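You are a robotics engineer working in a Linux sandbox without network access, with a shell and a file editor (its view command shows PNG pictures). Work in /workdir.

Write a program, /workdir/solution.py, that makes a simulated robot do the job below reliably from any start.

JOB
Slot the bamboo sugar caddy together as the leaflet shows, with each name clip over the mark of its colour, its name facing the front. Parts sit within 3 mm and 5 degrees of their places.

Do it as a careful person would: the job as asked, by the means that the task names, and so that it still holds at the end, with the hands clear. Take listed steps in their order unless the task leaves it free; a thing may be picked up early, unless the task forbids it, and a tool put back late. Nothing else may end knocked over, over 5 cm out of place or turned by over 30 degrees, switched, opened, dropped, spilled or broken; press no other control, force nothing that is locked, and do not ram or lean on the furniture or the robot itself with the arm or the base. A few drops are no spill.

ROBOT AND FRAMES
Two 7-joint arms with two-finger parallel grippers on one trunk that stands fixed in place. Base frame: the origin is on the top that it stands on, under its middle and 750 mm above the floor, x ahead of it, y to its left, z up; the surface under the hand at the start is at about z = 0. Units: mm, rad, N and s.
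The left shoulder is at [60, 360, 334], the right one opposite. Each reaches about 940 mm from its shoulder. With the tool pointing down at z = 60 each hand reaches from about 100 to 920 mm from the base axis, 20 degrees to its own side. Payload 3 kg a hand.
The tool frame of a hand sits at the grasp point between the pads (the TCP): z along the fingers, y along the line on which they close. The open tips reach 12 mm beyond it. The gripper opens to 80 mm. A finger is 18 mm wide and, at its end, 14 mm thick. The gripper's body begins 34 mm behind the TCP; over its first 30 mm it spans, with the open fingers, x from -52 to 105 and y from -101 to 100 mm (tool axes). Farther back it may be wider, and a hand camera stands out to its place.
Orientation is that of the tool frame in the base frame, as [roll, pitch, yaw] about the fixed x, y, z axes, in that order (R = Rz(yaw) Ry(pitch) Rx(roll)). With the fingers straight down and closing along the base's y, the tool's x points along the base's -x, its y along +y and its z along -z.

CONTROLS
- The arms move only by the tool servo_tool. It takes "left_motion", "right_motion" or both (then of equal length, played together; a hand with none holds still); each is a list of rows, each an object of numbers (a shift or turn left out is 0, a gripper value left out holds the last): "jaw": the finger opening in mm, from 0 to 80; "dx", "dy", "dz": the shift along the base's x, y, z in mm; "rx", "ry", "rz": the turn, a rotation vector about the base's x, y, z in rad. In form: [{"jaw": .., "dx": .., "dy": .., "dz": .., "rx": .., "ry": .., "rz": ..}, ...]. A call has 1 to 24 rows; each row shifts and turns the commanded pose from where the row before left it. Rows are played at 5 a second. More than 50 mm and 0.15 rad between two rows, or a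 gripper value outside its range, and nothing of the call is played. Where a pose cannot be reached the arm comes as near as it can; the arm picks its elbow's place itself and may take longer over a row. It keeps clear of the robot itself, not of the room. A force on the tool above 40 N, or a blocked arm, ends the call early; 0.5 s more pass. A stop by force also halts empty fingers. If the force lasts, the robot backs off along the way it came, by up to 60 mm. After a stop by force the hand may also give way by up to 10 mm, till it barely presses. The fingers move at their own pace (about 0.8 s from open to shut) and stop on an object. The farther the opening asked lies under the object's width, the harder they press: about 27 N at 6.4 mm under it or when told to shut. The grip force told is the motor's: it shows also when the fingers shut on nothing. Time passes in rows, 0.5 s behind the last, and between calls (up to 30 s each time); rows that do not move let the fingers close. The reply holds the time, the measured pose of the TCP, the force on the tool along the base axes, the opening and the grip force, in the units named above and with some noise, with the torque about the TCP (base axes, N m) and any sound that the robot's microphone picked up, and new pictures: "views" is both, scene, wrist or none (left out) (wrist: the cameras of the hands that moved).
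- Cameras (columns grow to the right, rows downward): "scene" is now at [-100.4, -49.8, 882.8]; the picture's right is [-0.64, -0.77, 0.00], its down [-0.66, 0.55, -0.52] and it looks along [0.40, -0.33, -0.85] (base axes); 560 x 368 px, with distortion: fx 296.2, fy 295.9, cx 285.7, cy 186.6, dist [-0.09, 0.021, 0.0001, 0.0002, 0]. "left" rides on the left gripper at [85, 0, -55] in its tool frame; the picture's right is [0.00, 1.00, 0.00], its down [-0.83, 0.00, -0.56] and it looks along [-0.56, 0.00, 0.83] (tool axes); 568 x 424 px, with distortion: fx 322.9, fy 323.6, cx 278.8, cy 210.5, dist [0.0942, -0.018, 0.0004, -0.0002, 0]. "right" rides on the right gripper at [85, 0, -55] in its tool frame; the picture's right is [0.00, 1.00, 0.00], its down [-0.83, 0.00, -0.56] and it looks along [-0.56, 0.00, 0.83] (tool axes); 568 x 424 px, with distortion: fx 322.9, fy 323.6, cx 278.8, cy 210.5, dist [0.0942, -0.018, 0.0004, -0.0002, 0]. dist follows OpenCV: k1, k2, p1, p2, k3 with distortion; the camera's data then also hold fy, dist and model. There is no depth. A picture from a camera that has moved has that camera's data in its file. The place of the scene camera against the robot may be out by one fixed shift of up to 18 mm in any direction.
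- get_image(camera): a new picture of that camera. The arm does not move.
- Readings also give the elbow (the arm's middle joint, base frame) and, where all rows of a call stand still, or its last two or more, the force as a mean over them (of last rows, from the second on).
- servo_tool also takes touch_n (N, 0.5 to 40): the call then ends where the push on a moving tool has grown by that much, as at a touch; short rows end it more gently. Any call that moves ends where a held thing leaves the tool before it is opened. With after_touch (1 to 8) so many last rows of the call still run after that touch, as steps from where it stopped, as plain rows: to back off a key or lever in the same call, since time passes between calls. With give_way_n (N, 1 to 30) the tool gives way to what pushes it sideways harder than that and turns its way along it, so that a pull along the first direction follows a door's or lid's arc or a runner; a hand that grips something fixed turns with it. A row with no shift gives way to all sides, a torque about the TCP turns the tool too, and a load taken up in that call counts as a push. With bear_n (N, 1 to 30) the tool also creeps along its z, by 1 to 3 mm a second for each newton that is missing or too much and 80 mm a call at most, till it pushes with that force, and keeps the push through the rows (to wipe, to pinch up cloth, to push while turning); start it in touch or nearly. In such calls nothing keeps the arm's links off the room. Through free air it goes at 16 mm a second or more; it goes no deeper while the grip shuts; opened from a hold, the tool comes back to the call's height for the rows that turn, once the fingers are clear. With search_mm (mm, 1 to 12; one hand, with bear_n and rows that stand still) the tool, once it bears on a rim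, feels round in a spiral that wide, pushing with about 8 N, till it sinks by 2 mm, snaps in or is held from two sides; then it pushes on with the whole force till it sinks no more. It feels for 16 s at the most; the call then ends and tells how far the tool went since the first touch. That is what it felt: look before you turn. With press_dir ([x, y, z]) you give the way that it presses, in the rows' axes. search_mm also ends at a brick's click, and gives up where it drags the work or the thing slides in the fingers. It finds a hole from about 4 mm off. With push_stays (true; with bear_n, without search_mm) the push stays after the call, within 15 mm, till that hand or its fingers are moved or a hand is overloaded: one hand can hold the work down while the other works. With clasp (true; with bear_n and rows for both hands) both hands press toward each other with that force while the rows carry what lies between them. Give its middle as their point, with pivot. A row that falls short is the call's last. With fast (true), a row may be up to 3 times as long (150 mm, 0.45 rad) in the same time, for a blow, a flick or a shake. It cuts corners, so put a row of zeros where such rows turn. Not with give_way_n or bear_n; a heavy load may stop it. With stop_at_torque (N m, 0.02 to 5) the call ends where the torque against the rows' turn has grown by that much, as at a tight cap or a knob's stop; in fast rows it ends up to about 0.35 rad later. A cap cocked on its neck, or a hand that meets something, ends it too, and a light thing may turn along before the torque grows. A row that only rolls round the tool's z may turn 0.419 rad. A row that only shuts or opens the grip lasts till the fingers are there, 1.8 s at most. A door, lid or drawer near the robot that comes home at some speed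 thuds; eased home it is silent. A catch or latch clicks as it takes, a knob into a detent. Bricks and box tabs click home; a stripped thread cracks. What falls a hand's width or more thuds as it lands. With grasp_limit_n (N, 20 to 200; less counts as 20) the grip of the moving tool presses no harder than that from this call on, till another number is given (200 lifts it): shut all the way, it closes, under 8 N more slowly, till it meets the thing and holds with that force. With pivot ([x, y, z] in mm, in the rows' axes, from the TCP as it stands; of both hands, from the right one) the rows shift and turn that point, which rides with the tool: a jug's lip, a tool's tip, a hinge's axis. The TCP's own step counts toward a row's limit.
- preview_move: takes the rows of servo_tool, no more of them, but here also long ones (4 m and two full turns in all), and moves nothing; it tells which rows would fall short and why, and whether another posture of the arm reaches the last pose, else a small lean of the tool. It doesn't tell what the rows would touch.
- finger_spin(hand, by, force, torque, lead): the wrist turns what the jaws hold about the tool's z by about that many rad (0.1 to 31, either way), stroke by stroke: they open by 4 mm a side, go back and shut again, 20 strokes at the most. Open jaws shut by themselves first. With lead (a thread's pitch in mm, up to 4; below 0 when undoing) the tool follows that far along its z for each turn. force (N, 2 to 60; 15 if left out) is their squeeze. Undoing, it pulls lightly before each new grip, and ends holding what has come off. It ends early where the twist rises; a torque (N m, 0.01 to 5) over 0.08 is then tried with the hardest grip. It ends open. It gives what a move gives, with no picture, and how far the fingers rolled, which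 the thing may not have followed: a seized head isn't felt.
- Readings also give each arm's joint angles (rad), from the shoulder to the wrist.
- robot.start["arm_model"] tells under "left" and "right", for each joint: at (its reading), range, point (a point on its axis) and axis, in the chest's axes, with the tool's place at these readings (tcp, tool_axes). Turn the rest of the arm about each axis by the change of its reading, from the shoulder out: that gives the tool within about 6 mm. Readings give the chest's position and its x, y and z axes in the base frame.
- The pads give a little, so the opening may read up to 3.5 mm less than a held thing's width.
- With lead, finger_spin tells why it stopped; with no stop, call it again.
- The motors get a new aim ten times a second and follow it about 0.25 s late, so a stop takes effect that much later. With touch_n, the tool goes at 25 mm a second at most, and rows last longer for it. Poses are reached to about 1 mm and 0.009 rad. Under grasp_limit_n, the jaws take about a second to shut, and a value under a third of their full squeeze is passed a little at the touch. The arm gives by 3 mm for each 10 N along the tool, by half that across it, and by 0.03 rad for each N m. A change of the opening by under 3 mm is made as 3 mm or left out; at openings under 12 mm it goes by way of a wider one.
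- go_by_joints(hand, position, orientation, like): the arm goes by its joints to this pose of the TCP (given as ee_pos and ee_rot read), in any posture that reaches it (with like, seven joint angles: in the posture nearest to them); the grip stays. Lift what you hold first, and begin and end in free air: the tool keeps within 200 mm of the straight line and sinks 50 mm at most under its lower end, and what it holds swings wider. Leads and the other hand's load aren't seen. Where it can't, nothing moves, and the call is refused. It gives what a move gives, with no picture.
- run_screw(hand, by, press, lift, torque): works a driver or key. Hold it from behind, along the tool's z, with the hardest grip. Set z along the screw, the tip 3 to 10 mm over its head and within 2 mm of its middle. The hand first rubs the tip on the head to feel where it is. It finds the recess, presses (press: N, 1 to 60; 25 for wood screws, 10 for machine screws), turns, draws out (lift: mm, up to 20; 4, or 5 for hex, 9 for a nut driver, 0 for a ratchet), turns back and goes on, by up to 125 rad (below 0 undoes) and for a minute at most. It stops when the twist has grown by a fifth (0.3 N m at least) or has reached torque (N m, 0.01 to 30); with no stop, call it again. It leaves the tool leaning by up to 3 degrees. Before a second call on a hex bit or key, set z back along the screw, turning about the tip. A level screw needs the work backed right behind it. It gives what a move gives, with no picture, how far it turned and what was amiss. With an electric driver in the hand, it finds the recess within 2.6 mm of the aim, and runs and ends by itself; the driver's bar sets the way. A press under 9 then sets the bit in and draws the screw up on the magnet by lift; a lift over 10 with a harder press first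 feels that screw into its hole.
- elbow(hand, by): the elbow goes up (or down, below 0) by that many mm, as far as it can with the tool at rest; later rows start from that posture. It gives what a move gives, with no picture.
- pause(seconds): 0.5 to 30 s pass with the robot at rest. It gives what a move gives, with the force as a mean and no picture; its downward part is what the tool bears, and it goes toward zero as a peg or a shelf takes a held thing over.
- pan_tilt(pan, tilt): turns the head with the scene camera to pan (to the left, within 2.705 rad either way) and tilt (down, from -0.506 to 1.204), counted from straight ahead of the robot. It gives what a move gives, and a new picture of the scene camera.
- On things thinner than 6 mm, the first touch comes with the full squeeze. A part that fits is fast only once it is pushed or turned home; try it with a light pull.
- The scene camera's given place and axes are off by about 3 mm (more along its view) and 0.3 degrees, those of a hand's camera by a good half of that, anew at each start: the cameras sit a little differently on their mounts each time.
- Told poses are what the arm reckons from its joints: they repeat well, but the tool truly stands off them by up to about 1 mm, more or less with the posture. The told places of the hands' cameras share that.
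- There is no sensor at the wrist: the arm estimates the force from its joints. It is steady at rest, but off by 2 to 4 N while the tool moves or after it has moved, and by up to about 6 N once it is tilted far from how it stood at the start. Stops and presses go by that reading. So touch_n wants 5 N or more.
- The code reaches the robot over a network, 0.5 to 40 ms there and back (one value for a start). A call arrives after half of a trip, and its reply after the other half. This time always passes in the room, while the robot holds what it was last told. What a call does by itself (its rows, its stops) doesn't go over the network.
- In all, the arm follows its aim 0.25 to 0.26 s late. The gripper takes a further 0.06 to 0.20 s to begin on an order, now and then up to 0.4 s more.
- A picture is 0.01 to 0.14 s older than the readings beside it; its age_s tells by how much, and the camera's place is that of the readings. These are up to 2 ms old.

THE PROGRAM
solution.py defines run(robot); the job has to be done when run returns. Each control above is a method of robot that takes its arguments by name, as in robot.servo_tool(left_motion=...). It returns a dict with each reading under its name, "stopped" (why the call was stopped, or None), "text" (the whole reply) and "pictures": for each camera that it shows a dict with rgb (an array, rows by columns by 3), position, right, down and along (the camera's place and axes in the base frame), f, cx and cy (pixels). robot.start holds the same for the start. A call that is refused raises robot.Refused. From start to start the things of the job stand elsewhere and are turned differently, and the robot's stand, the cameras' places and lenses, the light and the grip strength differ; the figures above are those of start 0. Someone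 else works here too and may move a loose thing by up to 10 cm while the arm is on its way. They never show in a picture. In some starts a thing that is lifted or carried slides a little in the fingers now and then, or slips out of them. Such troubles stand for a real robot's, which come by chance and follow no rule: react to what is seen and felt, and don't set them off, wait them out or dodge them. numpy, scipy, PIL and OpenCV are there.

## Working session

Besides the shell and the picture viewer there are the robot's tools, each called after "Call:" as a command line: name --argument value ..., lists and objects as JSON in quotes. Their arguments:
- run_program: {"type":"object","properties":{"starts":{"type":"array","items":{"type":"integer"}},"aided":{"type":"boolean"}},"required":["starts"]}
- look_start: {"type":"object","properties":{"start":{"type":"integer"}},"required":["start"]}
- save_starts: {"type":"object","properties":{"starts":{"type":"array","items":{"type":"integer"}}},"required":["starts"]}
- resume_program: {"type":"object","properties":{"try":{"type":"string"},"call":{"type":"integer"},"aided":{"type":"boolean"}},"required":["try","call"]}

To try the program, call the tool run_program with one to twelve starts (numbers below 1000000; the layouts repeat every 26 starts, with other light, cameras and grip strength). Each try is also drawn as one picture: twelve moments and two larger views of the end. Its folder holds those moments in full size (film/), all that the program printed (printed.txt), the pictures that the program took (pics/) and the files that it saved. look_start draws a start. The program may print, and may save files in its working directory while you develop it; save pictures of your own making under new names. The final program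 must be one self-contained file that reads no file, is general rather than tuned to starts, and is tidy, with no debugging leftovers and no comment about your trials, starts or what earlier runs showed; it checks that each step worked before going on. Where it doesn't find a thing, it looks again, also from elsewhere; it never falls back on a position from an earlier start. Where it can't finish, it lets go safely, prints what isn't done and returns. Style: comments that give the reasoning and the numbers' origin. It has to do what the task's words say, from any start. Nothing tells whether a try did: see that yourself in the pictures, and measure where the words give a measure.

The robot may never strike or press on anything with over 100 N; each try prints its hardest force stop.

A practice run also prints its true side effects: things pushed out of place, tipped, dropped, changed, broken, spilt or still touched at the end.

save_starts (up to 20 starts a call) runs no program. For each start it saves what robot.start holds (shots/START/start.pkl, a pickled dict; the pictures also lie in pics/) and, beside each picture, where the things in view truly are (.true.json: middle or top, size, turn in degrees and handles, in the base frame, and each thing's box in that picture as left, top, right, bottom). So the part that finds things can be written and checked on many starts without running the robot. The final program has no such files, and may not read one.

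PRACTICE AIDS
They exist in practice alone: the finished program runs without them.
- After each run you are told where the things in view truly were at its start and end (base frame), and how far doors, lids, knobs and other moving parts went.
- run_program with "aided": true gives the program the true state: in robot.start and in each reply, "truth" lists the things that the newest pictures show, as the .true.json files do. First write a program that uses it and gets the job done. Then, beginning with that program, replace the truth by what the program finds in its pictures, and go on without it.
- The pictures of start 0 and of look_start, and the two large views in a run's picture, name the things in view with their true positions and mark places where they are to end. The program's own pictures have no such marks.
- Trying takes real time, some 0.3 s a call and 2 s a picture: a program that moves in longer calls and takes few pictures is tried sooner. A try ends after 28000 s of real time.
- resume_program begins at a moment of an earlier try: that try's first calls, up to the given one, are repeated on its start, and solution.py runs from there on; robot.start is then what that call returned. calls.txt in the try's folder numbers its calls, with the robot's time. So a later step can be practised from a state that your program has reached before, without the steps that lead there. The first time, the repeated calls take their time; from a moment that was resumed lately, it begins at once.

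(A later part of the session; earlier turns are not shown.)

```bash
cd /workdir && cat src/p5*.py src/p6*.py src/p7*.py
```

```text
# ---------------------------------------------------------------- finding things
# How far a fit may move a thing (one sigma; mm along and rad about the thing's own axes).

ANYWHERE = (30, 30, 1.5, 1e-4, 1e-4, 0.3)      # it stands upright on the board
ON_BOARD = (30, 30, 0.1, 1e-4, 1e-4, 0.3)      # the same, with the board's height taken as known
NUDGED = (12, 12, 0, 0, 0, 0.035)              # spans that cover the coarse search's grid
SLID = (4, 0, 6, 0, 0.12, 0)                   # spans in which a part that has slid is sought
MOUNT = (1.5, 1.5, 3, 0.004, 0.004, 0.004)     # a hand camera's told place is off by about this


class Scene:
    """The things whose places are known, and how to match them with pictures."""

    def __init__(self):
        self.things = []

    def bodies(self):
        return [(t.shape, t.T) for t in self.things]

    def riders(self, *carriers):
        return [t for t in self.things if any(t.rides_on(c) for c in carriers)]

    def sightings(self, views, things, free=()):
        """For each view that shows any of the things: it, their visible edges, and how many pixels
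        these move per mm and rad of each free thing (six columns for each; a camera may be one)."""
        edges = np.concatenate([placed(t.shape.edges, t.T) for t in things])
        owner = np.repeat(np.arange(len(things)), [len(t.shape.edges) for t in things])
        for view in views:
            seen = view.visible(edges, self.bodies())
            if seen.any():
                sways = [-view.sway(edges[seen], view.cam) if t is view.mount else
                         view.sway(edges[seen], t.T) * np.array([o.rides_on(t) for o in things])[owner[seen], None]
                         for t in free]
                yield view, edges[seen], np.hstack(sways) if free else None

    def snap(self, views, thing, spans, things=None):
        """Tries all moves of the thing within the spans (mm and rad, own axes) and takes the best.

        A plate's two edges look alike, so a fit that starts a few pixels off may settle on the wrong one.
        """
        things = things or self.riders(thing)
        points = np.concatenate([apply(t.T, t.shape.points) for t in things])
        frame = next((view.cam for view in views if view.mount is thing), thing.T)
        # A step of the grid moves no point by more than a millimetre.
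        unit = np.repeat([1, 1 / norm(points - frame[:3, 3], axis=1).max()], 3)
        steps = np.array(list(itertools.product(*[range(-n, n + 1) for n in np.ceil(spans / unit).astype(int)])))
        grid, score = (steps * unit).astype(np.float32), -0.15 * norm(steps, axis=1)
        for view, edges, sway in self.sightings(views, things, [thing]):
            reach = min(int((np.abs(sway) @ spans).max()) + 2, 80)
            weight, _ = view.crossings(edges, reach)
            # Each edge is widened to about a step either way.
            wide = 2 * max(1, round(np.median(norm(sway[:, :3], axis=1)))) + 1
            weight = cv2.blur(cv2.dilate(weight, np.ones((1, wide), np.uint8)), (wide, 1))
            cells = np.clip(2 * (sway.astype(np.float32) @ grid.T + reach) + 0.5, 0, 4 * reach).astype(np.int16)
            score += np.take_along_axis(weight, cells, 1).sum(0)
        thing.at = thing.at @ nudge(grid[score.argmax()])

    def fit(self, views, free, reaches=(4, 3, 2, 2), things=None):
        """Moves the free things ({thing: sigmas}) till the edges lie on those in the pictures."""
        before = [t.at for t in free]
        stiffness = np.concatenate(list(free.values())) ** -2.0
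        for reach in reaches:
            rows = [(sway, *view.misses(edges, reach))
                    for view, edges, sway in self.sightings(views, things or self.riders(*free), free)]
            if not rows:
                return
            J, miss, weight = map(np.concatenate, zip(*rows))
            drift = np.concatenate([apart(at, t.at) for at, t in zip(before, free)])
            step = np.zeros(len(drift))
            for _ in range(5):
                # Neighbouring points share their errors, so each counts for a half at most.
                w = 0.5 * weight / (1 + (3 * (miss - J @ step) / reach) ** 2)
                step = np.linalg.solve(J.T @ (J * w[:, None]) + np.diag(stiffness),
                                       J.T @ (w * miss) - stiffness * drift)
            for t, v in zip(free, step.reshape(-1, 6)):
                t.at = t.at @ nudge(v)

    def support(self, views, things):
        """How many of the things' visible edge points lie on an edge, and how many there are."""
        hits = count = 0
        for view, edges, _ in self.sightings(views, things):
            miss, weight = view.misses(edges, 3)
            hits += weight @ np.exp(-0.5 * miss ** 2)
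            count += len(miss)
        return hits, count

    def share(self, views, thing):
        """The share of edge points that lie on an edge, of the thing and all that rides on it."""
        hits, count = self.support(views, self.riders(thing))
        return hits / (count + 1)

    def track(self, views, thing, sigmas, heights):
        """Measures a part that has most likely stayed put, but may have slid in its own plane to about one
        of the heights. Returns the share of its edge points that lie on an edge."""
        before, results = thing.at, []
        for height in (None, *heights):
            thing.at = before @ flat(0, 0, height or 0)
            if height is not None:
                self.snap(views, thing, SLID)
            self.fit(views, {thing: sigmas})
            # A search always finds a little more by chance, so it has to win by a tenth.
            results.append((self.share(views, thing) * (1 if height is None else 0.9), thing.at))
        share, thing.at = max(results, key=lambda r: r[0])
        return share

    def agreement(self, views, thing):
        """The share of edge points that lie on an edge, of those that fix x or those that fix y.

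        The worse of the two counts: a plate that has slid along itself still matches in most of its length.
        """
        hits, count = np.full(2, 4.0), np.full(2, 8.0)
        for view, edges, sway in self.sightings(views, self.riders(thing), [thing]):
            miss, weight = view.misses(edges, 3)
            share = sway[:, :2] ** 2
            share /= share.sum(1, keepdims=True) + 1e-9
            hits += weight * np.exp(-0.5 * miss ** 2) @ share
            count += share.sum(0)
        return (hits / count).min() if count.sum() > 60 else 0.0

    def guesses(self, views, thing, middle, spread, number=10):
        """Upright poses, within `spread` (x, y) of `middle`, where the thing's top edges find echoes."""
        edges = np.concatenate([placed(t.shape.edges, inv(thing.T) @ t.T) for t in self.riders(thing)])
        edges = edges[(edges[:, 2:, 2].max(1) > 0.99)][::4]
        levels, level_of = np.unique(np.round(edges[:, 0, 2]), return_inverse=True)
        rim = int(norm(edges[:, 0, :2], axis=1).max() / CELL) + 1
        nx, ny = (2 * np.array(spread) / CELL).astype(int)
        xs, ys = (m - s + CELL * np.arange(-rim, n + rim) for m, s, n in zip(middle, spread, (nx, ny)))
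        echoes = [np.max([v.echoes(xs, ys, BOARD + z) for v in views], 0) for z in levels]
        found = []
        # Turned by half a step of 3 degrees, a point 130 mm out is still within its cell's blur.
        for deg in range(-180, 180, 3):
            turned = placed(edges, flat(0, 0, 0, deg))
            cells = np.round(turned[:, 0, :2] / CELL).astype(int) + rim
            ways = np.round(np.arctan2(turned[:, 1, 1], turned[:, 1, 0]) / math.pi * WAYS).astype(int) % WAYS
            score = np.zeros((nx, ny), np.uint16)
            for (i, j), way, level in zip(cells, ways, level_of):
                score += echoes[level][way, i:i + nx, j:j + ny]
            for _ in range(3):
                i, j = np.unravel_index(score.argmax(), score.shape)
                found.append((int(score[i, j]), flat(xs[i + rim], ys[j + rim], BOARD, deg)))
                score[max(i - 4, 0):i + 5, max(j - 4, 0):j + 5] = 0
        best = []
        for _, T in sorted(found, key=lambda f: -f[0]):
            if len(best) < number and all(norm(apart(T, B) / (12, 12, 1, 1, 1, 0.2)) > 1 for B in best):
                best.append(T)
        return best

    def search(self, views, thing, middle, spread):
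        """Puts the thing, with all that rides on it, where it explains the pictures best."""
        results = []
        for T in self.guesses(views, thing, middle, spread):
            thing.at = T
            self.snap(views, thing, NUDGED)
            self.fit(views, {thing: ANYWHERE})
            hits, count = self.support(views, self.riders(thing))
            # A fifth of the points find some edge by chance; only hits beyond that count.
            results.append((hits - 0.2 * count, thing.at))
        thing.at = max(results, key=lambda r: r[0])[1]


# ---------------------------------------------------------------- the arms' reach
# Links and ranges are those of robot.start["arm_model"], with every joint turned back to zero.
# They are the right arm's; with the same readings the left arm stands as its mirror image.

SHOULDER = np.array([60.0, -360, 334])
UPPER, FORE, PALM = np.array([[82.5, 0, 316], [-82.5, 0, 384], [-88, 0, 207]])
RANGES = np.array([(-2.862, 2.862), (-1.728, 1.728), (-2.862, 2.862), (0.105, 3.037),
                   (-2.862, 2.862), (-0.576, 3.124), (-3.648, 2.077)])
DOWN = np.diag([-1.0, 1, -1])       # fingers down, the camera on the side of -x
MIRROR = np.diag([1.0, -1, 1, 1])


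def chain(q):
    """For postures q: the tool's poses, and a point on and the direction of each joint's axis."""
    shape = q.shape[:-1]
    R, at = np.broadcast_to(np.eye(3), shape + (3, 3)), np.broadcast_to(SHOULDER, shape + (3,))
    points, axes = [], []
    for i, link in enumerate((None, None, UPPER, FORE, None, PALM, None)):
        axis = 1 if i % 2 else 2
        points.append(at)
        axes.append(R[..., axis])
        R = R @ rot(axis, q[..., i])
        at = at if link is None else at + R @ link
    T = np.zeros(shape + (4, 4))
    T[..., :3, :3], T[..., :3, 3], T[..., 3, 3] = R, at, 1
    return T, np.stack(points, -2), np.stack(axes, -2)


def postures(T):
    """The postures that reach the pose T. With the last joint given, the others follow in closed form."""
    q7 = np.linspace(*RANGES[6], 191)
    R6 = T[:3, :3] @ rot(2, -q7)
    wrist = T[:3, 3] - R6 @ PALM - SHOULDER
    a, b = norm(UPPER), norm(FORE)
    with np.errstate(invalid="ignore"):
        q4 = np.arccos(((wrist ** 2).sum(1) - a * a - b * b) / (2 * a * b))
        q4 += math.atan2(UPPER[0], UPPER[2]) - math.atan2(FORE[0], FORE[2])
        in4, in6 = rot(1, -q4) @ UPPER + FORE, np.einsum("nji,nj->ni", R6, wrist)
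        roll = np.arcsin(-in6[:, 1] / in4[:, 0])
    found = []
    for q5 in (roll, np.sign(roll) * math.pi - roll):
        q6 = np.arctan2(in4[:, 0] * np.cos(q5), in4[:, 2]) - np.arctan2(in6[:, 0], in6[:, 2])
        q6 = (q6 + 2) % math.tau - 2
        R3 = R6 @ rot(1, -q6) @ rot(2, -q5) @ rot(1, -q4)
        for s in (1, -1):
            q1, q3 = np.arctan2(s * R3[:, 1, 2], s * R3[:, 0, 2]), np.arctan2(s * R3[:, 2, 1], -s * R3[:, 2, 0])
            found.append(np.stack([q1, s * np.arccos(np.clip(R3[:, 2, 2], -1, 1)), q3, q4, q5, q6, q7], 1))
    Q = np.concatenate(found)
    return Q[np.all((Q > RANGES[:, 0]) & (Q < RANGES[:, 1]), 1)]


def rear_room(Q, rear):
    """How far the elbow's housing, a drum 220 long and 140 across, keeps ahead of x = rear."""
    _, points, axes = chain(Q)
    along = np.abs(axes[..., 3, 0])
    return points[..., 3, 0] - 110 * along - 70 * np.sqrt(np.maximum(1 - along ** 2, 0)) - rear


def strain(Q, rear):
    """Under 1 for an easy posture, about 10 for one past bearing.

    Easy: no joint near its end, the elbow up, ahead of `rear` and off the neck, the hand
    off the arm's own shoulder and foot, and the arm hardly twisted.
    """
    spare = np.minimum(Q - RANGES[:, 0], RANGES[:, 1] - Q)
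    tool, points, axes = chain(Q)
    elbow = points[..., 3, :]
    # Balls of 45 mm radius fill the hand, and balls of 60 mm the shoulder and its column.
    hand = np.einsum("...ij,kj->...ki", tool[..., :3, :], [(0, -65, -70, 1), (0, 65, -70, 1), (70, 0, -65, 1)])
    own = SHOULDER + np.stack([k * axes[..., 1, :] - (0, 0, down)
                               for k, down in ((-70, 0), (70, 0), (0, 80), (0, 160), (0, 240))], -2)
    hand_room = norm(hand[..., None, :] - own[..., None, :, :], axis=-1).min((-1, -2)) - 105
    lacks = [*np.moveaxis((0.2 - spare) / 0.055, -1, 0), (15 - rear_room(Q, rear)) / 8, (25 - hand_room) / 8,
             (540 - elbow[..., 2]) / 60, (230 - norm(elbow[..., :2], axis=-1)) / 30]
    return (np.maximum(lacks, 0) ** 2).sum(0) + 0.6 * (Q[..., 2] ** 2 + Q[..., 4] ** 2)


def skeleton(q):
    """Points along the middle of the arm and hand; no part of them is over 70 mm from one."""
    tool, points, _ = chain(q)
    bones = np.concatenate([points[[0, 3, 5]], apply(tool, np.array([(0, 0, -207), (0, 0, 0.0)]))])
    return np.concatenate([*np.linspace(bones[:-1], bones[1:], 8),
                           apply(tool, np.array([(0, -60, -70), (0, 60, -70), (60, 0, -65.0)]))])


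def column(T, rise, rear):
    """The easiest way to move straight between T and `rise` above it: its strain and top posture.

    The servo spreads a move over the joints with the least turning, so that is what is followed here.
    """
    Q = postures(T)
    if not len(Q):
        return math.inf, None
    Q = Q[np.argsort(strain(Q, rear))[:24]]
    worst, steps = strain(Q, rear), int(rise / 20) + 1
    for _ in range(steps):
        tool, points, axes = chain(Q)
        J = np.concatenate([np.cross(axes, tool[:, None, :3, 3] - points), axes], 2).swapaxes(1, 2)
        Q = Q + np.linalg.pinv(J)[..., 2] * rise / steps
        worst = np.maximum(worst, strain(Q, rear))
    best = worst.argmin()
    above = postures(raised(T, rise))
    if not len(above):
        return math.inf, None
    return worst[best], above[norm(above - Q[best], axis=1).argmin()]


# ---------------------------------------------------------------- room for the hand
# Boxes round the hand, in the tool's axes, as the other hand's camera shows it: low and high corner.

TIP = 12.0   # the fingertips reach this far beyond the TCP
HOUSING = np.array([[(-20, -102, -44), (20, 102, -34)], [(-32, -104, -105), (32, 104, -44)],   # body
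                    [(-52, -18, -85), (-28, 18, -45)],                                         # connector
                    [(75, -14, -82), (110, 14, -48)], [(20, -8, -95), (80, 8, -58)],           # camera, strut
                    [(-55, -55, -270), (55, 55, -105)]], float)                                # wrist
FINGER = Shape(Slab([(5, -7), (10, -22), (10, -36), (28, -36), (28, -24), (16, -5), (16, 13.5), (0, 13.5), (0, -7)],
                    23, flat(0, 0, 0, 90)))


HAND = Shape(*[Slab(box(lo[0], hi[0], lo[2], hi[2]), hi[1] - lo[1]) for lo, hi in HOUSING])


def finger_boxes(opening):
    y = opening / 2
    right = np.array([[(-9.5, y, -6), (9.5, y + 14, TIP)], [(-11, y, -34), (11, y + 26, -6)]])
    return np.concatenate([right, right * (1, -1, 1)])


def gap(T, boxes, points):
    """The least distance between the points and the boxes of a body at T."""
    local = apply(inv(T), points)[:, None]
    lo, hi = boxes.min(1), boxes.max(1)
    return math.sqrt((np.maximum(np.maximum(lo - local, local - hi), 0) ** 2).sum(2).min())


def corners(boxes):
    return np.array([c for b in boxes for c in itertools.product(*b.T)])


def route(start, end, boxes, points, rear):
    """Postures by which the hand (with its load: `boxes`) gets from one posture to another."""
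    rim = corners(boxes)

    def room(q):
        tool = chain(q)[0]
        low = apply(tool, rim)
        # The arm's own foot stands under the shoulder, and the leaflet in line with it.
        return (gap(tool, boxes, points) - 20, rear_room(q, rear), low[:, 0].min() - 150,
                norm(low[:, :2] - SHOULDER[:2], axis=1).min() - 170)

    allowed = np.minimum(np.minimum(room(start), room(end)), 0) - 8
    out = np.array([0, 0.3, 0, -0.45, 0, 0.15, 0])   # stretches the arm out, and up a little, at the same tilt
    ways = [[]]
    for k in (1, 2):
        ways += [[(start + end) / 2 + k * out], [start + k * out, end + k * out]]
    lacks = []
    for way in ways:
        stops = np.array([start, *way, end])
        path = np.concatenate([np.linspace(a, b, 16) for a, b in zip(stops, stops[1:])])
        lacks.append(np.maximum(allowed - np.min([room(q) for q in path], 0), 0).sum())
        if lacks[-1] == 0:
            break
    return [*ways[np.argmin(lacks)], end]


# ---------------------------------------------------------------- driving the arms

class Trouble(Exception):
    """A step did not work out."""


class Arm:
    """One arm. Rows shift the commanded pose, so that (`aim`) is kept beside the measured one."""

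    def __init__(self, robot, side):
        self.robot, self.side = robot, side
        self.hand, self.camera = Thing("hand"), Thing("camera")
        self.read(robot.start)
        self.aim = self.hand.at

    def read(self, reply):
        turn = Rotation.from_euler("xyz", reply[f"{self.side}_ee_rot"]).as_matrix()
        self.hand.at = pose(reply[f"{self.side}_ee_pos"], turn)
        self.q = np.array(reply[f"{self.side}_joint angles"], float)
        self.width = reply[f"{self.side}_gripper_width"]
        self.stopped = reply.get("stopped")
        if self.stopped:
            self.aim = self.hand.at

    def play(self, rows, **options):
        self.read(self.robot.servo_tool(**{f"{self.side}_motion": rows}, **options))

    def move(self, *poses, step=40.0, jaw=None, touch=None):
        """Goes straight from pose to pose, `step` mm a row. False if something stopped it on the way."""
        rows = []
        for T in poses:
            shift = T[:3, 3] - self.aim[:3, 3]
            turn = Rotation.from_matrix(T[:3, :3] @ self.aim[:3, :3].T).as_rotvec()
            # A turn counts by the way of a point 130 mm out, such as a wall's end.
            count = int(max(norm(shift) / step, norm(turn) / min(step / 130, 0.12))) + 1
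            row = dict(zip(("dx", "dy", "dz", "rx", "ry", "rz"), (np.r_[shift, turn] / count).tolist()))
            rows += [row if jaw is None else {**row, "jaw": float(jaw)}] * count
            self.aim = T
        # Two still rows let the arm catch up with its aim, so the readings suit a picture.
        rows += [{}] * 2
        for i in range(0, len(rows), 24):
            self.play(rows[i:i + 24], **({"touch_n": touch} if touch else {}))
            if self.stopped:
                return False
        return True

    def swing(self, q):
        """Goes by the joints to the posture q."""
        T = chain(q)[0] if self.side == "right" else MIRROR @ chain(q)[0] @ MIRROR
        try:
            reply = self.robot.go_by_joints(
                hand=self.side, position=T[:3, 3].tolist(), like=q.tolist(),
                orientation=Rotation.from_matrix(T[:3, :3]).as_euler("xyz").tolist())
        except self.robot.Refused as refusal:
            raise Trouble(f"the arm finds no way: {refusal}") from None
        self.aim = T
        self.read(reply)
        if self.stopped:
            raise Trouble(f"the arm was stopped on its way: {self.stopped}")

    def grip(self, opening):
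        self.play([{"jaw": float(opening)}, {}, {}])

    def rest(self):
        self.read(self.robot.pause(seconds=0.5))

    def fingers(self):
        """The fingers as (shape, pose); the pads give by 0.7 mm each."""
        return [(FINGER, self.hand.T @ flat(0, 0, 0, deg) @ flat(0, self.width / 2 - 0.7)) for deg in (0, 180)]

    def view(self, other=None):
        """A picture of the hand's camera, in which the other arm's hand may stand."""
        blinds = self.fingers() + ([(HAND, other.hand.T), *other.fingers()] if other else [])
        return View(self.robot.get_image(camera=self.side)["pictures"][self.side], self.camera, blinds)
```

```bash
cd /workdir && sed -n 1,300p src/p8*.py
```

```text
# ---------------------------------------------------------------- the job

Grip = collections.namedtuple("Grip", "fuss at width")   # `at`: the TCP in the part's frame
Plan = collections.namedtuple("Plan", "cost grip seat short pick place")

EYE = np.array([85.0, 0, -55])    # the hand camera in the tool's axes
EYE_DIP = 55.7                    # with the fingers down it looks down by this many degrees
SPREAD = 10                       # the jaws open this much wider than a part

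SEEN = 0.45                       # of the edge points of a thing that is there, more than this lie on edges

IN_SLOT = (2, 0.7, 1, 0.01, 0.005, 0.005)      # the play of a part in its holder or seat
IN_JAWS = (0.01, 1.5, 0.01, 1e-4, 1e-4, 0.015)  # how the shutting jaws shift and turn it
IN_HAND = (1.5, 1, 2, 0.003, 0.03, 0.01)        # how it may have slid between the pads


def tool_pose(x, z, turn, lean):
    return flat(x, 0, z, turn) @ pose(R=rot(1, math.radians(lean)) @ DOWN)


def camera_pose(target, distance, bearing, dip, roll=0, up=0):
    """The tool's pose that has the target `up` degrees above the middle of its camera's picture."""
    sight = rot(2, math.radians(bearing)) @ rot(1, math.radians(dip))
    R = sight @ rot(0, math.radians(roll)) @ rot(1, math.radians(up - EYE_DIP)) @ DOWN
    return pose(target - distance * sight[:, 0] - R @ EYE, R)


def face_grips(top, xs, depths, width=PLATE):
    """Grips by the two faces, at xs along the part and with the TCP at the depths under its top.

    Off the middle the part's own weight may turn it between the pads, and a shallow grip forgives
    less sliding, so both count as fuss. A lean about the closing line helps the arm's reach.
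    """
    return [Grip((x / 20) ** 2 + 0.5 * (depths[0] - deep) + (lean / 20) ** 2, tool_pose(side * x, top - deep, turn, lean), width)
            for lean in (0, 8, -8, 16, -16, 24, -24, 32, 40) for x in xs for side in ((1, -1) if x else (1,))
            for deep in depths for turn in (0, 180)]


def end_grips():
    """Grips of a clip by its ends, for where the hand has no room crosswise; the tips just clear the rail."""
    return [Grip(15 + (lean / 20) ** 2, tool_pose(0, 0.7 + 2.5 * math.tan(math.radians(abs(lean))), turn, lean)
                 @ flat(0, 0, -TIP), 40.0) for lean in (0, 10, -10, 18, -18, 25, -25) for turn in (90, -90)]


class Part(Thing):
    """A part of the kit. It first meets the caddy `entry` above its seat; from `drop` above
    the seat down it is guided so well that it may be let go and slides home by its weight."""

    def __init__(self, name, shape, on, at, grips, entry, drop, seats=()):
        super().__init__(name, shape, on, at)
        self.holder, self.home = on, at
        self.grips, self.entry, self.drop, self.seats = grips, entry, drop, seats
        self.bounds = np.array([shape.points.min(0), shape.points.max(0)])

    def off(self):
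        """By how many mm the part's corners at most stand off their places in the caddy."""
        if self.on.name != "caddy base":
            return math.inf
        rim = corners([self.bounds])
        return min(norm(apply(self.at, rim) - apply(seat, rim), axis=1).max() for seat in self.seats)


class Moved(Trouble):
    def __init__(self, stand):
        super().__init__(f"the {stand.name} keeps moving")
        self.stand = stand


class Astray(Trouble):
    """A part is not where it was thought to be."""


class Lost(Exception):
    """A part cannot be fitted, and trying again would not help."""


class Job:
    def __init__(self, robot):
        self.robot, self.scene = robot, Scene()
        self.arm, self.lookout = Arm(robot, "right"), Arm(robot, "left")
        self.base = Thing("caddy base", base_shape())
        self.fin_holder = Thing("fin holder", Shape(block(150, 190, 18)))
        self.wall_holder = Thing("wall holder", Shape(block(270, 274, 18)))
        self.rail = Thing("clip rail", Shape(block(270, 40, 7), Slab(box(-135, 135, 7, 40), PLATE)))
        self.fins = [Part(f"fin {i + 1}", fin_shape(), self.fin_holder, flat(0, y, 18),
                          face_grips(75, [0], [8]), 11, 4, [flat(0, place, FLOOR)])
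                     for i, (y, place) in enumerate(zip((65, 0, -65), (58, 0, -58)))]
        self.walls = [Part(f"{name} cross wall", wall_shape(height), self.wall_holder, flat(x, 0, 5, 90),
                           face_grips(height, [0, 29, 43, 72, 87], [8, 3]), entry, drop,
                           [flat(place, 0, FLOOR, deg) for deg in (90, -90)])
                      for name, height, entry, drop, x, place in (("high", 100, 135, 40, -115, -82),
                                                                  ("middle", 75, 78, 32, -35, 0),
                                                                  ("low", 50, 50, 28, 115, 82))]
        self.sign = Part("header sign", sign_shape(), self.wall_holder, flat(45, 0, 5, 90),
                         face_grips(54, [0, 30, 60, 85], [10, 3]), 34, 8, [flat(-82, 0, 117, deg) for deg in (90, -90)])
        self.clips = [Part("name clip", clip_shape(), self.rail, flat(x, 0, 40),
                           face_grips(5, [0], [8, 4, 0], 11.5) + end_grips(), 24, 10) for x in (-105, -35, 35, 105)]
        self.parts = [*self.fins, *self.walls, self.sign, *self.clips]
        self.done = []
        self.posted = False   # whether the left camera stands over the work
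        self.rear = -140.0   # the elbow keeps ahead of this x: behind the robot are a wall and a window

    # ------------------------------------------------------------ getting about

    def obstacles(self, but=None):
        """Points on all that stands on the board: the upper edges, and a curtain down from them."""
        tops = [apply(t.T, t.shape.points[t.shape.edges[:, 2:, 2].max(1) > 0.3])
                for t in self.scene.things if t is not but and t.on is not self.arm.hand]
        if not tops:
            return np.array([[0.0, 0, 0]])
        points = np.concatenate([np.concatenate(tops) - (0, 0, down) for down in range(0, 180, 8)])
        return points[points[:, 2] > 0]

    def load(self):
        return next((p for p in self.parts if p.on is self.arm.hand), None)

    def bulk(self):
        """Boxes round the right hand and what it holds."""
        boxes = [HOUSING, finger_boxes(self.arm.width)]
        if self.load():
            held = apply(self.load().at, corners([self.load().bounds]))
            boxes.append([(held.min(0), held.max(0))])
        return np.concatenate(boxes)

    def rise(self):
        """Lifts the right hand till it and its load are 25 mm above the highest thing on the board."""
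        lack = self.obstacles()[:, 2].max() + 25 - apply(self.arm.aim, corners(self.bulk()))[:, 2].min()
        if lack > 3 and not self.arm.move(raised(self.arm.aim, lack), step=30):
            raise Trouble("the hand was stopped on its way up")

    def make_way(self):
        """Moves the left hand up and over to its own side, out of the right arm's way."""
        T, self.posted = self.lookout.aim, False
        if T[1, 3] < 250:
            up = pose((*T[:2, 3], max(T[2, 3], 370)), T[:3, :3])
            self.lookout.move(up, pose((540, 260, 370), T[:3, :3]))
        if self.lookout.hand.T[1, 3] < 150:
            raise Trouble("the left hand cannot make way")

    def travel(self, q):
        self.make_way()
        for stop in route(self.arm.q, q, self.bulk(), self.obstacles()[::3], self.rear):
            self.arm.swing(stop)
        self.arm.rest()

    def look(self, target, distance, dips, bearings):
        """A picture of the target from the easiest of the given directions (degrees), earlier ones preferred."""
        points, options = self.obstacles()[::3], []
        for (i, dip), (j, bearing) in itertools.product(enumerate(dips), enumerate(bearings)):
            T = camera_pose(target, distance, bearing, dip)
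            Q = postures(T)
            if len(Q) and gap(T, self.bulk(), points) > 35:
                cost = strain(Q, self.rear) + 0.2 * norm(Q - self.arm.q, axis=1)
                options.append((cost.min() + i + 0.3 * j, Q[cost.argmin()]))
        if not options:
            raise Trouble("there is no place to look from")
        self.travel(min(options, key=lambda o: o[0])[1])
        return self.arm.view()

    def look_down(self, x, y):
        return self.look((x, y, 0), 430, (88, 78, 68), (0, 90, -90, 45, -45, 135, -135))

    def post_lookout(self, T):
        """Brings the left camera to where it sees the caddy and the face of a part at T.

        The hand that holds a plate sees it edge on, and so cannot tell how it has slid between the pads.
        """
        target, busy, options = self.base.T[:3, 3] + (0, 0, 130), skeleton(self.arm.q), []
        for bearing, distance, roll in itertools.product(range(205, 270, 15), (470, 550), (0, 30, 60, 90)):
            Q = postures(MIRROR @ camera_pose(target, distance, bearing, 29, roll, 8) @ MIRROR)
            if len(Q):
                cost = strain(Q, self.rear) + 0.2 * norm(Q - self.lookout.q, axis=1)
                q = Q[cost.argmin()]
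                room = norm(skeleton(q)[:, None] * (1, -1, 1) - busy, axis=2).min() - 140
                askew = math.cos(math.radians(bearing - heading(T)))
                if room > 40:
                    options.append((cost.min() + 10 * askew ** 2 + distance / 50 + (max(90 - room, 0) / 15) ** 2, q))
        if options:
            self.lookout.swing(min(options, key=lambda o: o[0])[1])
            self.lookout.rest()
            self.posted = True

    # ------------------------------------------------------------ finding

    def survey(self):
        """Finds base, holders and rail in the right arm's work area, and trues the camera on them."""
        views = [self.look_down(360, y) for y in (-190, -460, -730)]
        stands = (self.base, self.wall_holder, self.fin_holder, self.rail)
        self.scene.things = []
        for stand in stands:
            self.scene.things += [stand] + [p for p in self.parts if p.on is stand]
            self.scene.search(views, stand, (380, -460), (250, 500))
        # The holders stand on a board at the counter's front edge, 580 mm from its back.
        self.rear = (self.fin_holder.T[0, 3] + self.wall_holder.T[0, 3]) / 2 - 555
        # The close looks come from the other side, so the camera's error shifts things the other way in them.
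        first = [stand.at for stand in stands]
        names, marks = self.read_names(), self.read_marks()
        for stand, at in zip(stands, first):
            halfway = at @ nudge(apart(at, stand.at) / 2)
            stand.at = raised(halfway, BOARD - halfway[2, 3])
        free = {**{stand: ON_BOARD for stand in stands}, self.arm.camera: MOUNT}
        self.scene.fit([*views, names, marks], free, (8, 6, 4, 3, 2, 2))
        for seen, stand in [([names], self.rail), ([marks], self.base), *[(views, stand) for stand in stands]]:
            if self.scene.share(seen, stand) < SEEN:
                raise Trouble(f"the pictures disagree about the {stand.name}")

    def patch(self, view, T, xs, ys, zs):
        """The colours of a grid of points on a body at T, or None unless they are all in sight."""
        points = apply(T, np.array(list(itertools.product(xs, ys, zs)), float))
        if view.open_to(points, self.scene.bodies()).mean() < 0.9:
            return None
        return view.sample(view.rgb, view.project(points)[None])[0] + 1

    def read_names(self):
        """Reads each clip's colour, and turns its frame so that the lettered face is at -y."""
        side = -1 if apply(inv(self.rail.T), self.base.T[:3, 3])[1] > 0 else 1
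        bearing = heading(self.rail.T) - 90 * side
        view = self.look(apply(self.rail.T, np.array([0, 0, 35])), 270, (50, 58), bearing + np.array([0, 20, -20]))
        self.follow(self.rail, view, trued=False)
        for clip in self.clips:
            face = self.patch(view, self.rail.T @ flat(clip.at[0, 3], 0, 40), range(-16, 17), [6 * side], range(-13, 1))
            top = self.patch(view, clip.T, range(-14, 15, 2), (-2, 0, 2), [5.2])
            if face is None or top is None:
                raise Trouble("a clip is out of sight")
            pale = face.min(1) / face.max(1)
            clip.lettering = np.percentile(pale, 92) - np.percentile(pale, 25)
            clip.colour = np.median(top, 0)
            clip.at = clip.home = flat(clip.at[0, 3], 0, 40, 0 if (clip.lettering > 0.1) == (side < 0) else 180)
        return view

    def read_marks(self):
        """Gives each clip its seat: over the mark whose colour is most like its own."""
        bearing = heading(self.base.T) + 180
        view = self.look(apply(self.base.T, np.array([FRONT, 0, 8])), 280, (56, 62), bearing + np.array([0, 15, -15, 30, -30]))
        self.follow(self.base, view, trued=False)
        marks = [self.patch(view, self.base.T, [FRONT + 0.5], range(y - 9, y + 10, 2), (6.5, 8, 9.5)) for y in BAYS]
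        if any(m is None for m in marks):
            raise Trouble("a mark is out of sight")
        marks = [np.median(m, 0) for m in marks]
        unlike = np.array([[norm(tint(c.colour) - tint(m)) for m in marks] for c in self.clips])
        order = min(itertools.permutations(range(4)), key=lambda o: unlike[range(4), o].sum())
        for clip, i in zip(self.clips, order):
            clip.seats = [flat(82, BAYS[i], FLOOR + 50, 90)]
        return view

    def follow(self, stand, view, trued=True):
        """Brings the place of a base, holder or rail up to date; raises Moved if it is not near it any more."""
        # Till the camera is trued, its error may show a thing some 15 mm off from one side to the other.
        before, spans, slack = (stand.at, NUDGED, 6) if trued else (stand.at, (17, 17, 7, 0, 0, 0), 22)
        self.scene.snap([view], stand, spans)
        self.scene.fit([view], {stand: ANYWHERE})
        if norm(apart(before, stand.at)[:2]) > slack or self.scene.agreement([view], stand) < 0.35:
            stand.at = before
            raise Moved(stand)

    def refind(self, stand):
        """Looks for a stand near its last place, and then from either side of it."""
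        middle, views = stand.T[:2, 3], []
        for aside in (0, 120, -120):
            views.append(self.look_down(middle[0], middle[1] + aside))
            self.scene.search(views, stand, middle, (160, 160))
            if self.scene.share(views, stand) > SEEN:
                return
        raise Trouble(f"the {stand.name} is not to be found")

    def seek(self, part):
        """Looks for a part that has gone astray where it may have dropped to: in its seat, then in its holder."""
        for stand, at in ((self.base, part.seats[0]), (part.holder, part.home)):
            part.on, part.at = stand, at
            for dips in ((62, 70), (80, 88)):
                view = self.look(part.T[:3, 3], 330, dips, heading(part.T) + np.array([90, -90, 60, -60, 120, -120]))
                self.follow(stand, view)
                if self.scene.track([view], part, IN_SLOT, (0, 10, 20, 30)) > SEEN:
                    return
                part.at = at
        raise Lost("it is neither in its seat nor in its holder")

    # ------------------------------------------------------------ planning a part's way

    def landing(self, part, T, grip, points, drop=0):
        """Cost, top posture and release height for the hand that holds the part at T."""
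        tool = T @ grip.at
        # The part travels 25 mm above the highest thing on the board.
        cost, q = column(tool, points[:, 2].max() + 25 - T[2, 3] - part.bounds[0, 2], self.rear)
        best = (math.inf, 0)
        if cost < 40:
            near = points[(norm(points[:, :2] - tool[:2, 3], axis=1) < 200) & (points[:, 2] > tool[2, 3] - 45)]
            near = np.concatenate([near, points[:1]])
            for short in range(0, drop + 1, 2):
                body, tips = (gap(raised(tool, short), b, near) for b in (HOUSING, finger_boxes(grip.width + SPREAD)))
                if body > 2.5 and tips > 0.4:
                    best = min(best, ((max(6 - body, 0) / 2) ** 2 + max(2.5 - tips, 0) ** 2 + short / 25, short))
                if body > 6 and tips > 2.5:
                    break
        return cost + best[0], q, best[1]

    def plan(self, part):
        """The grip and the seat with which the part is taken and put in with the least strain."""
```

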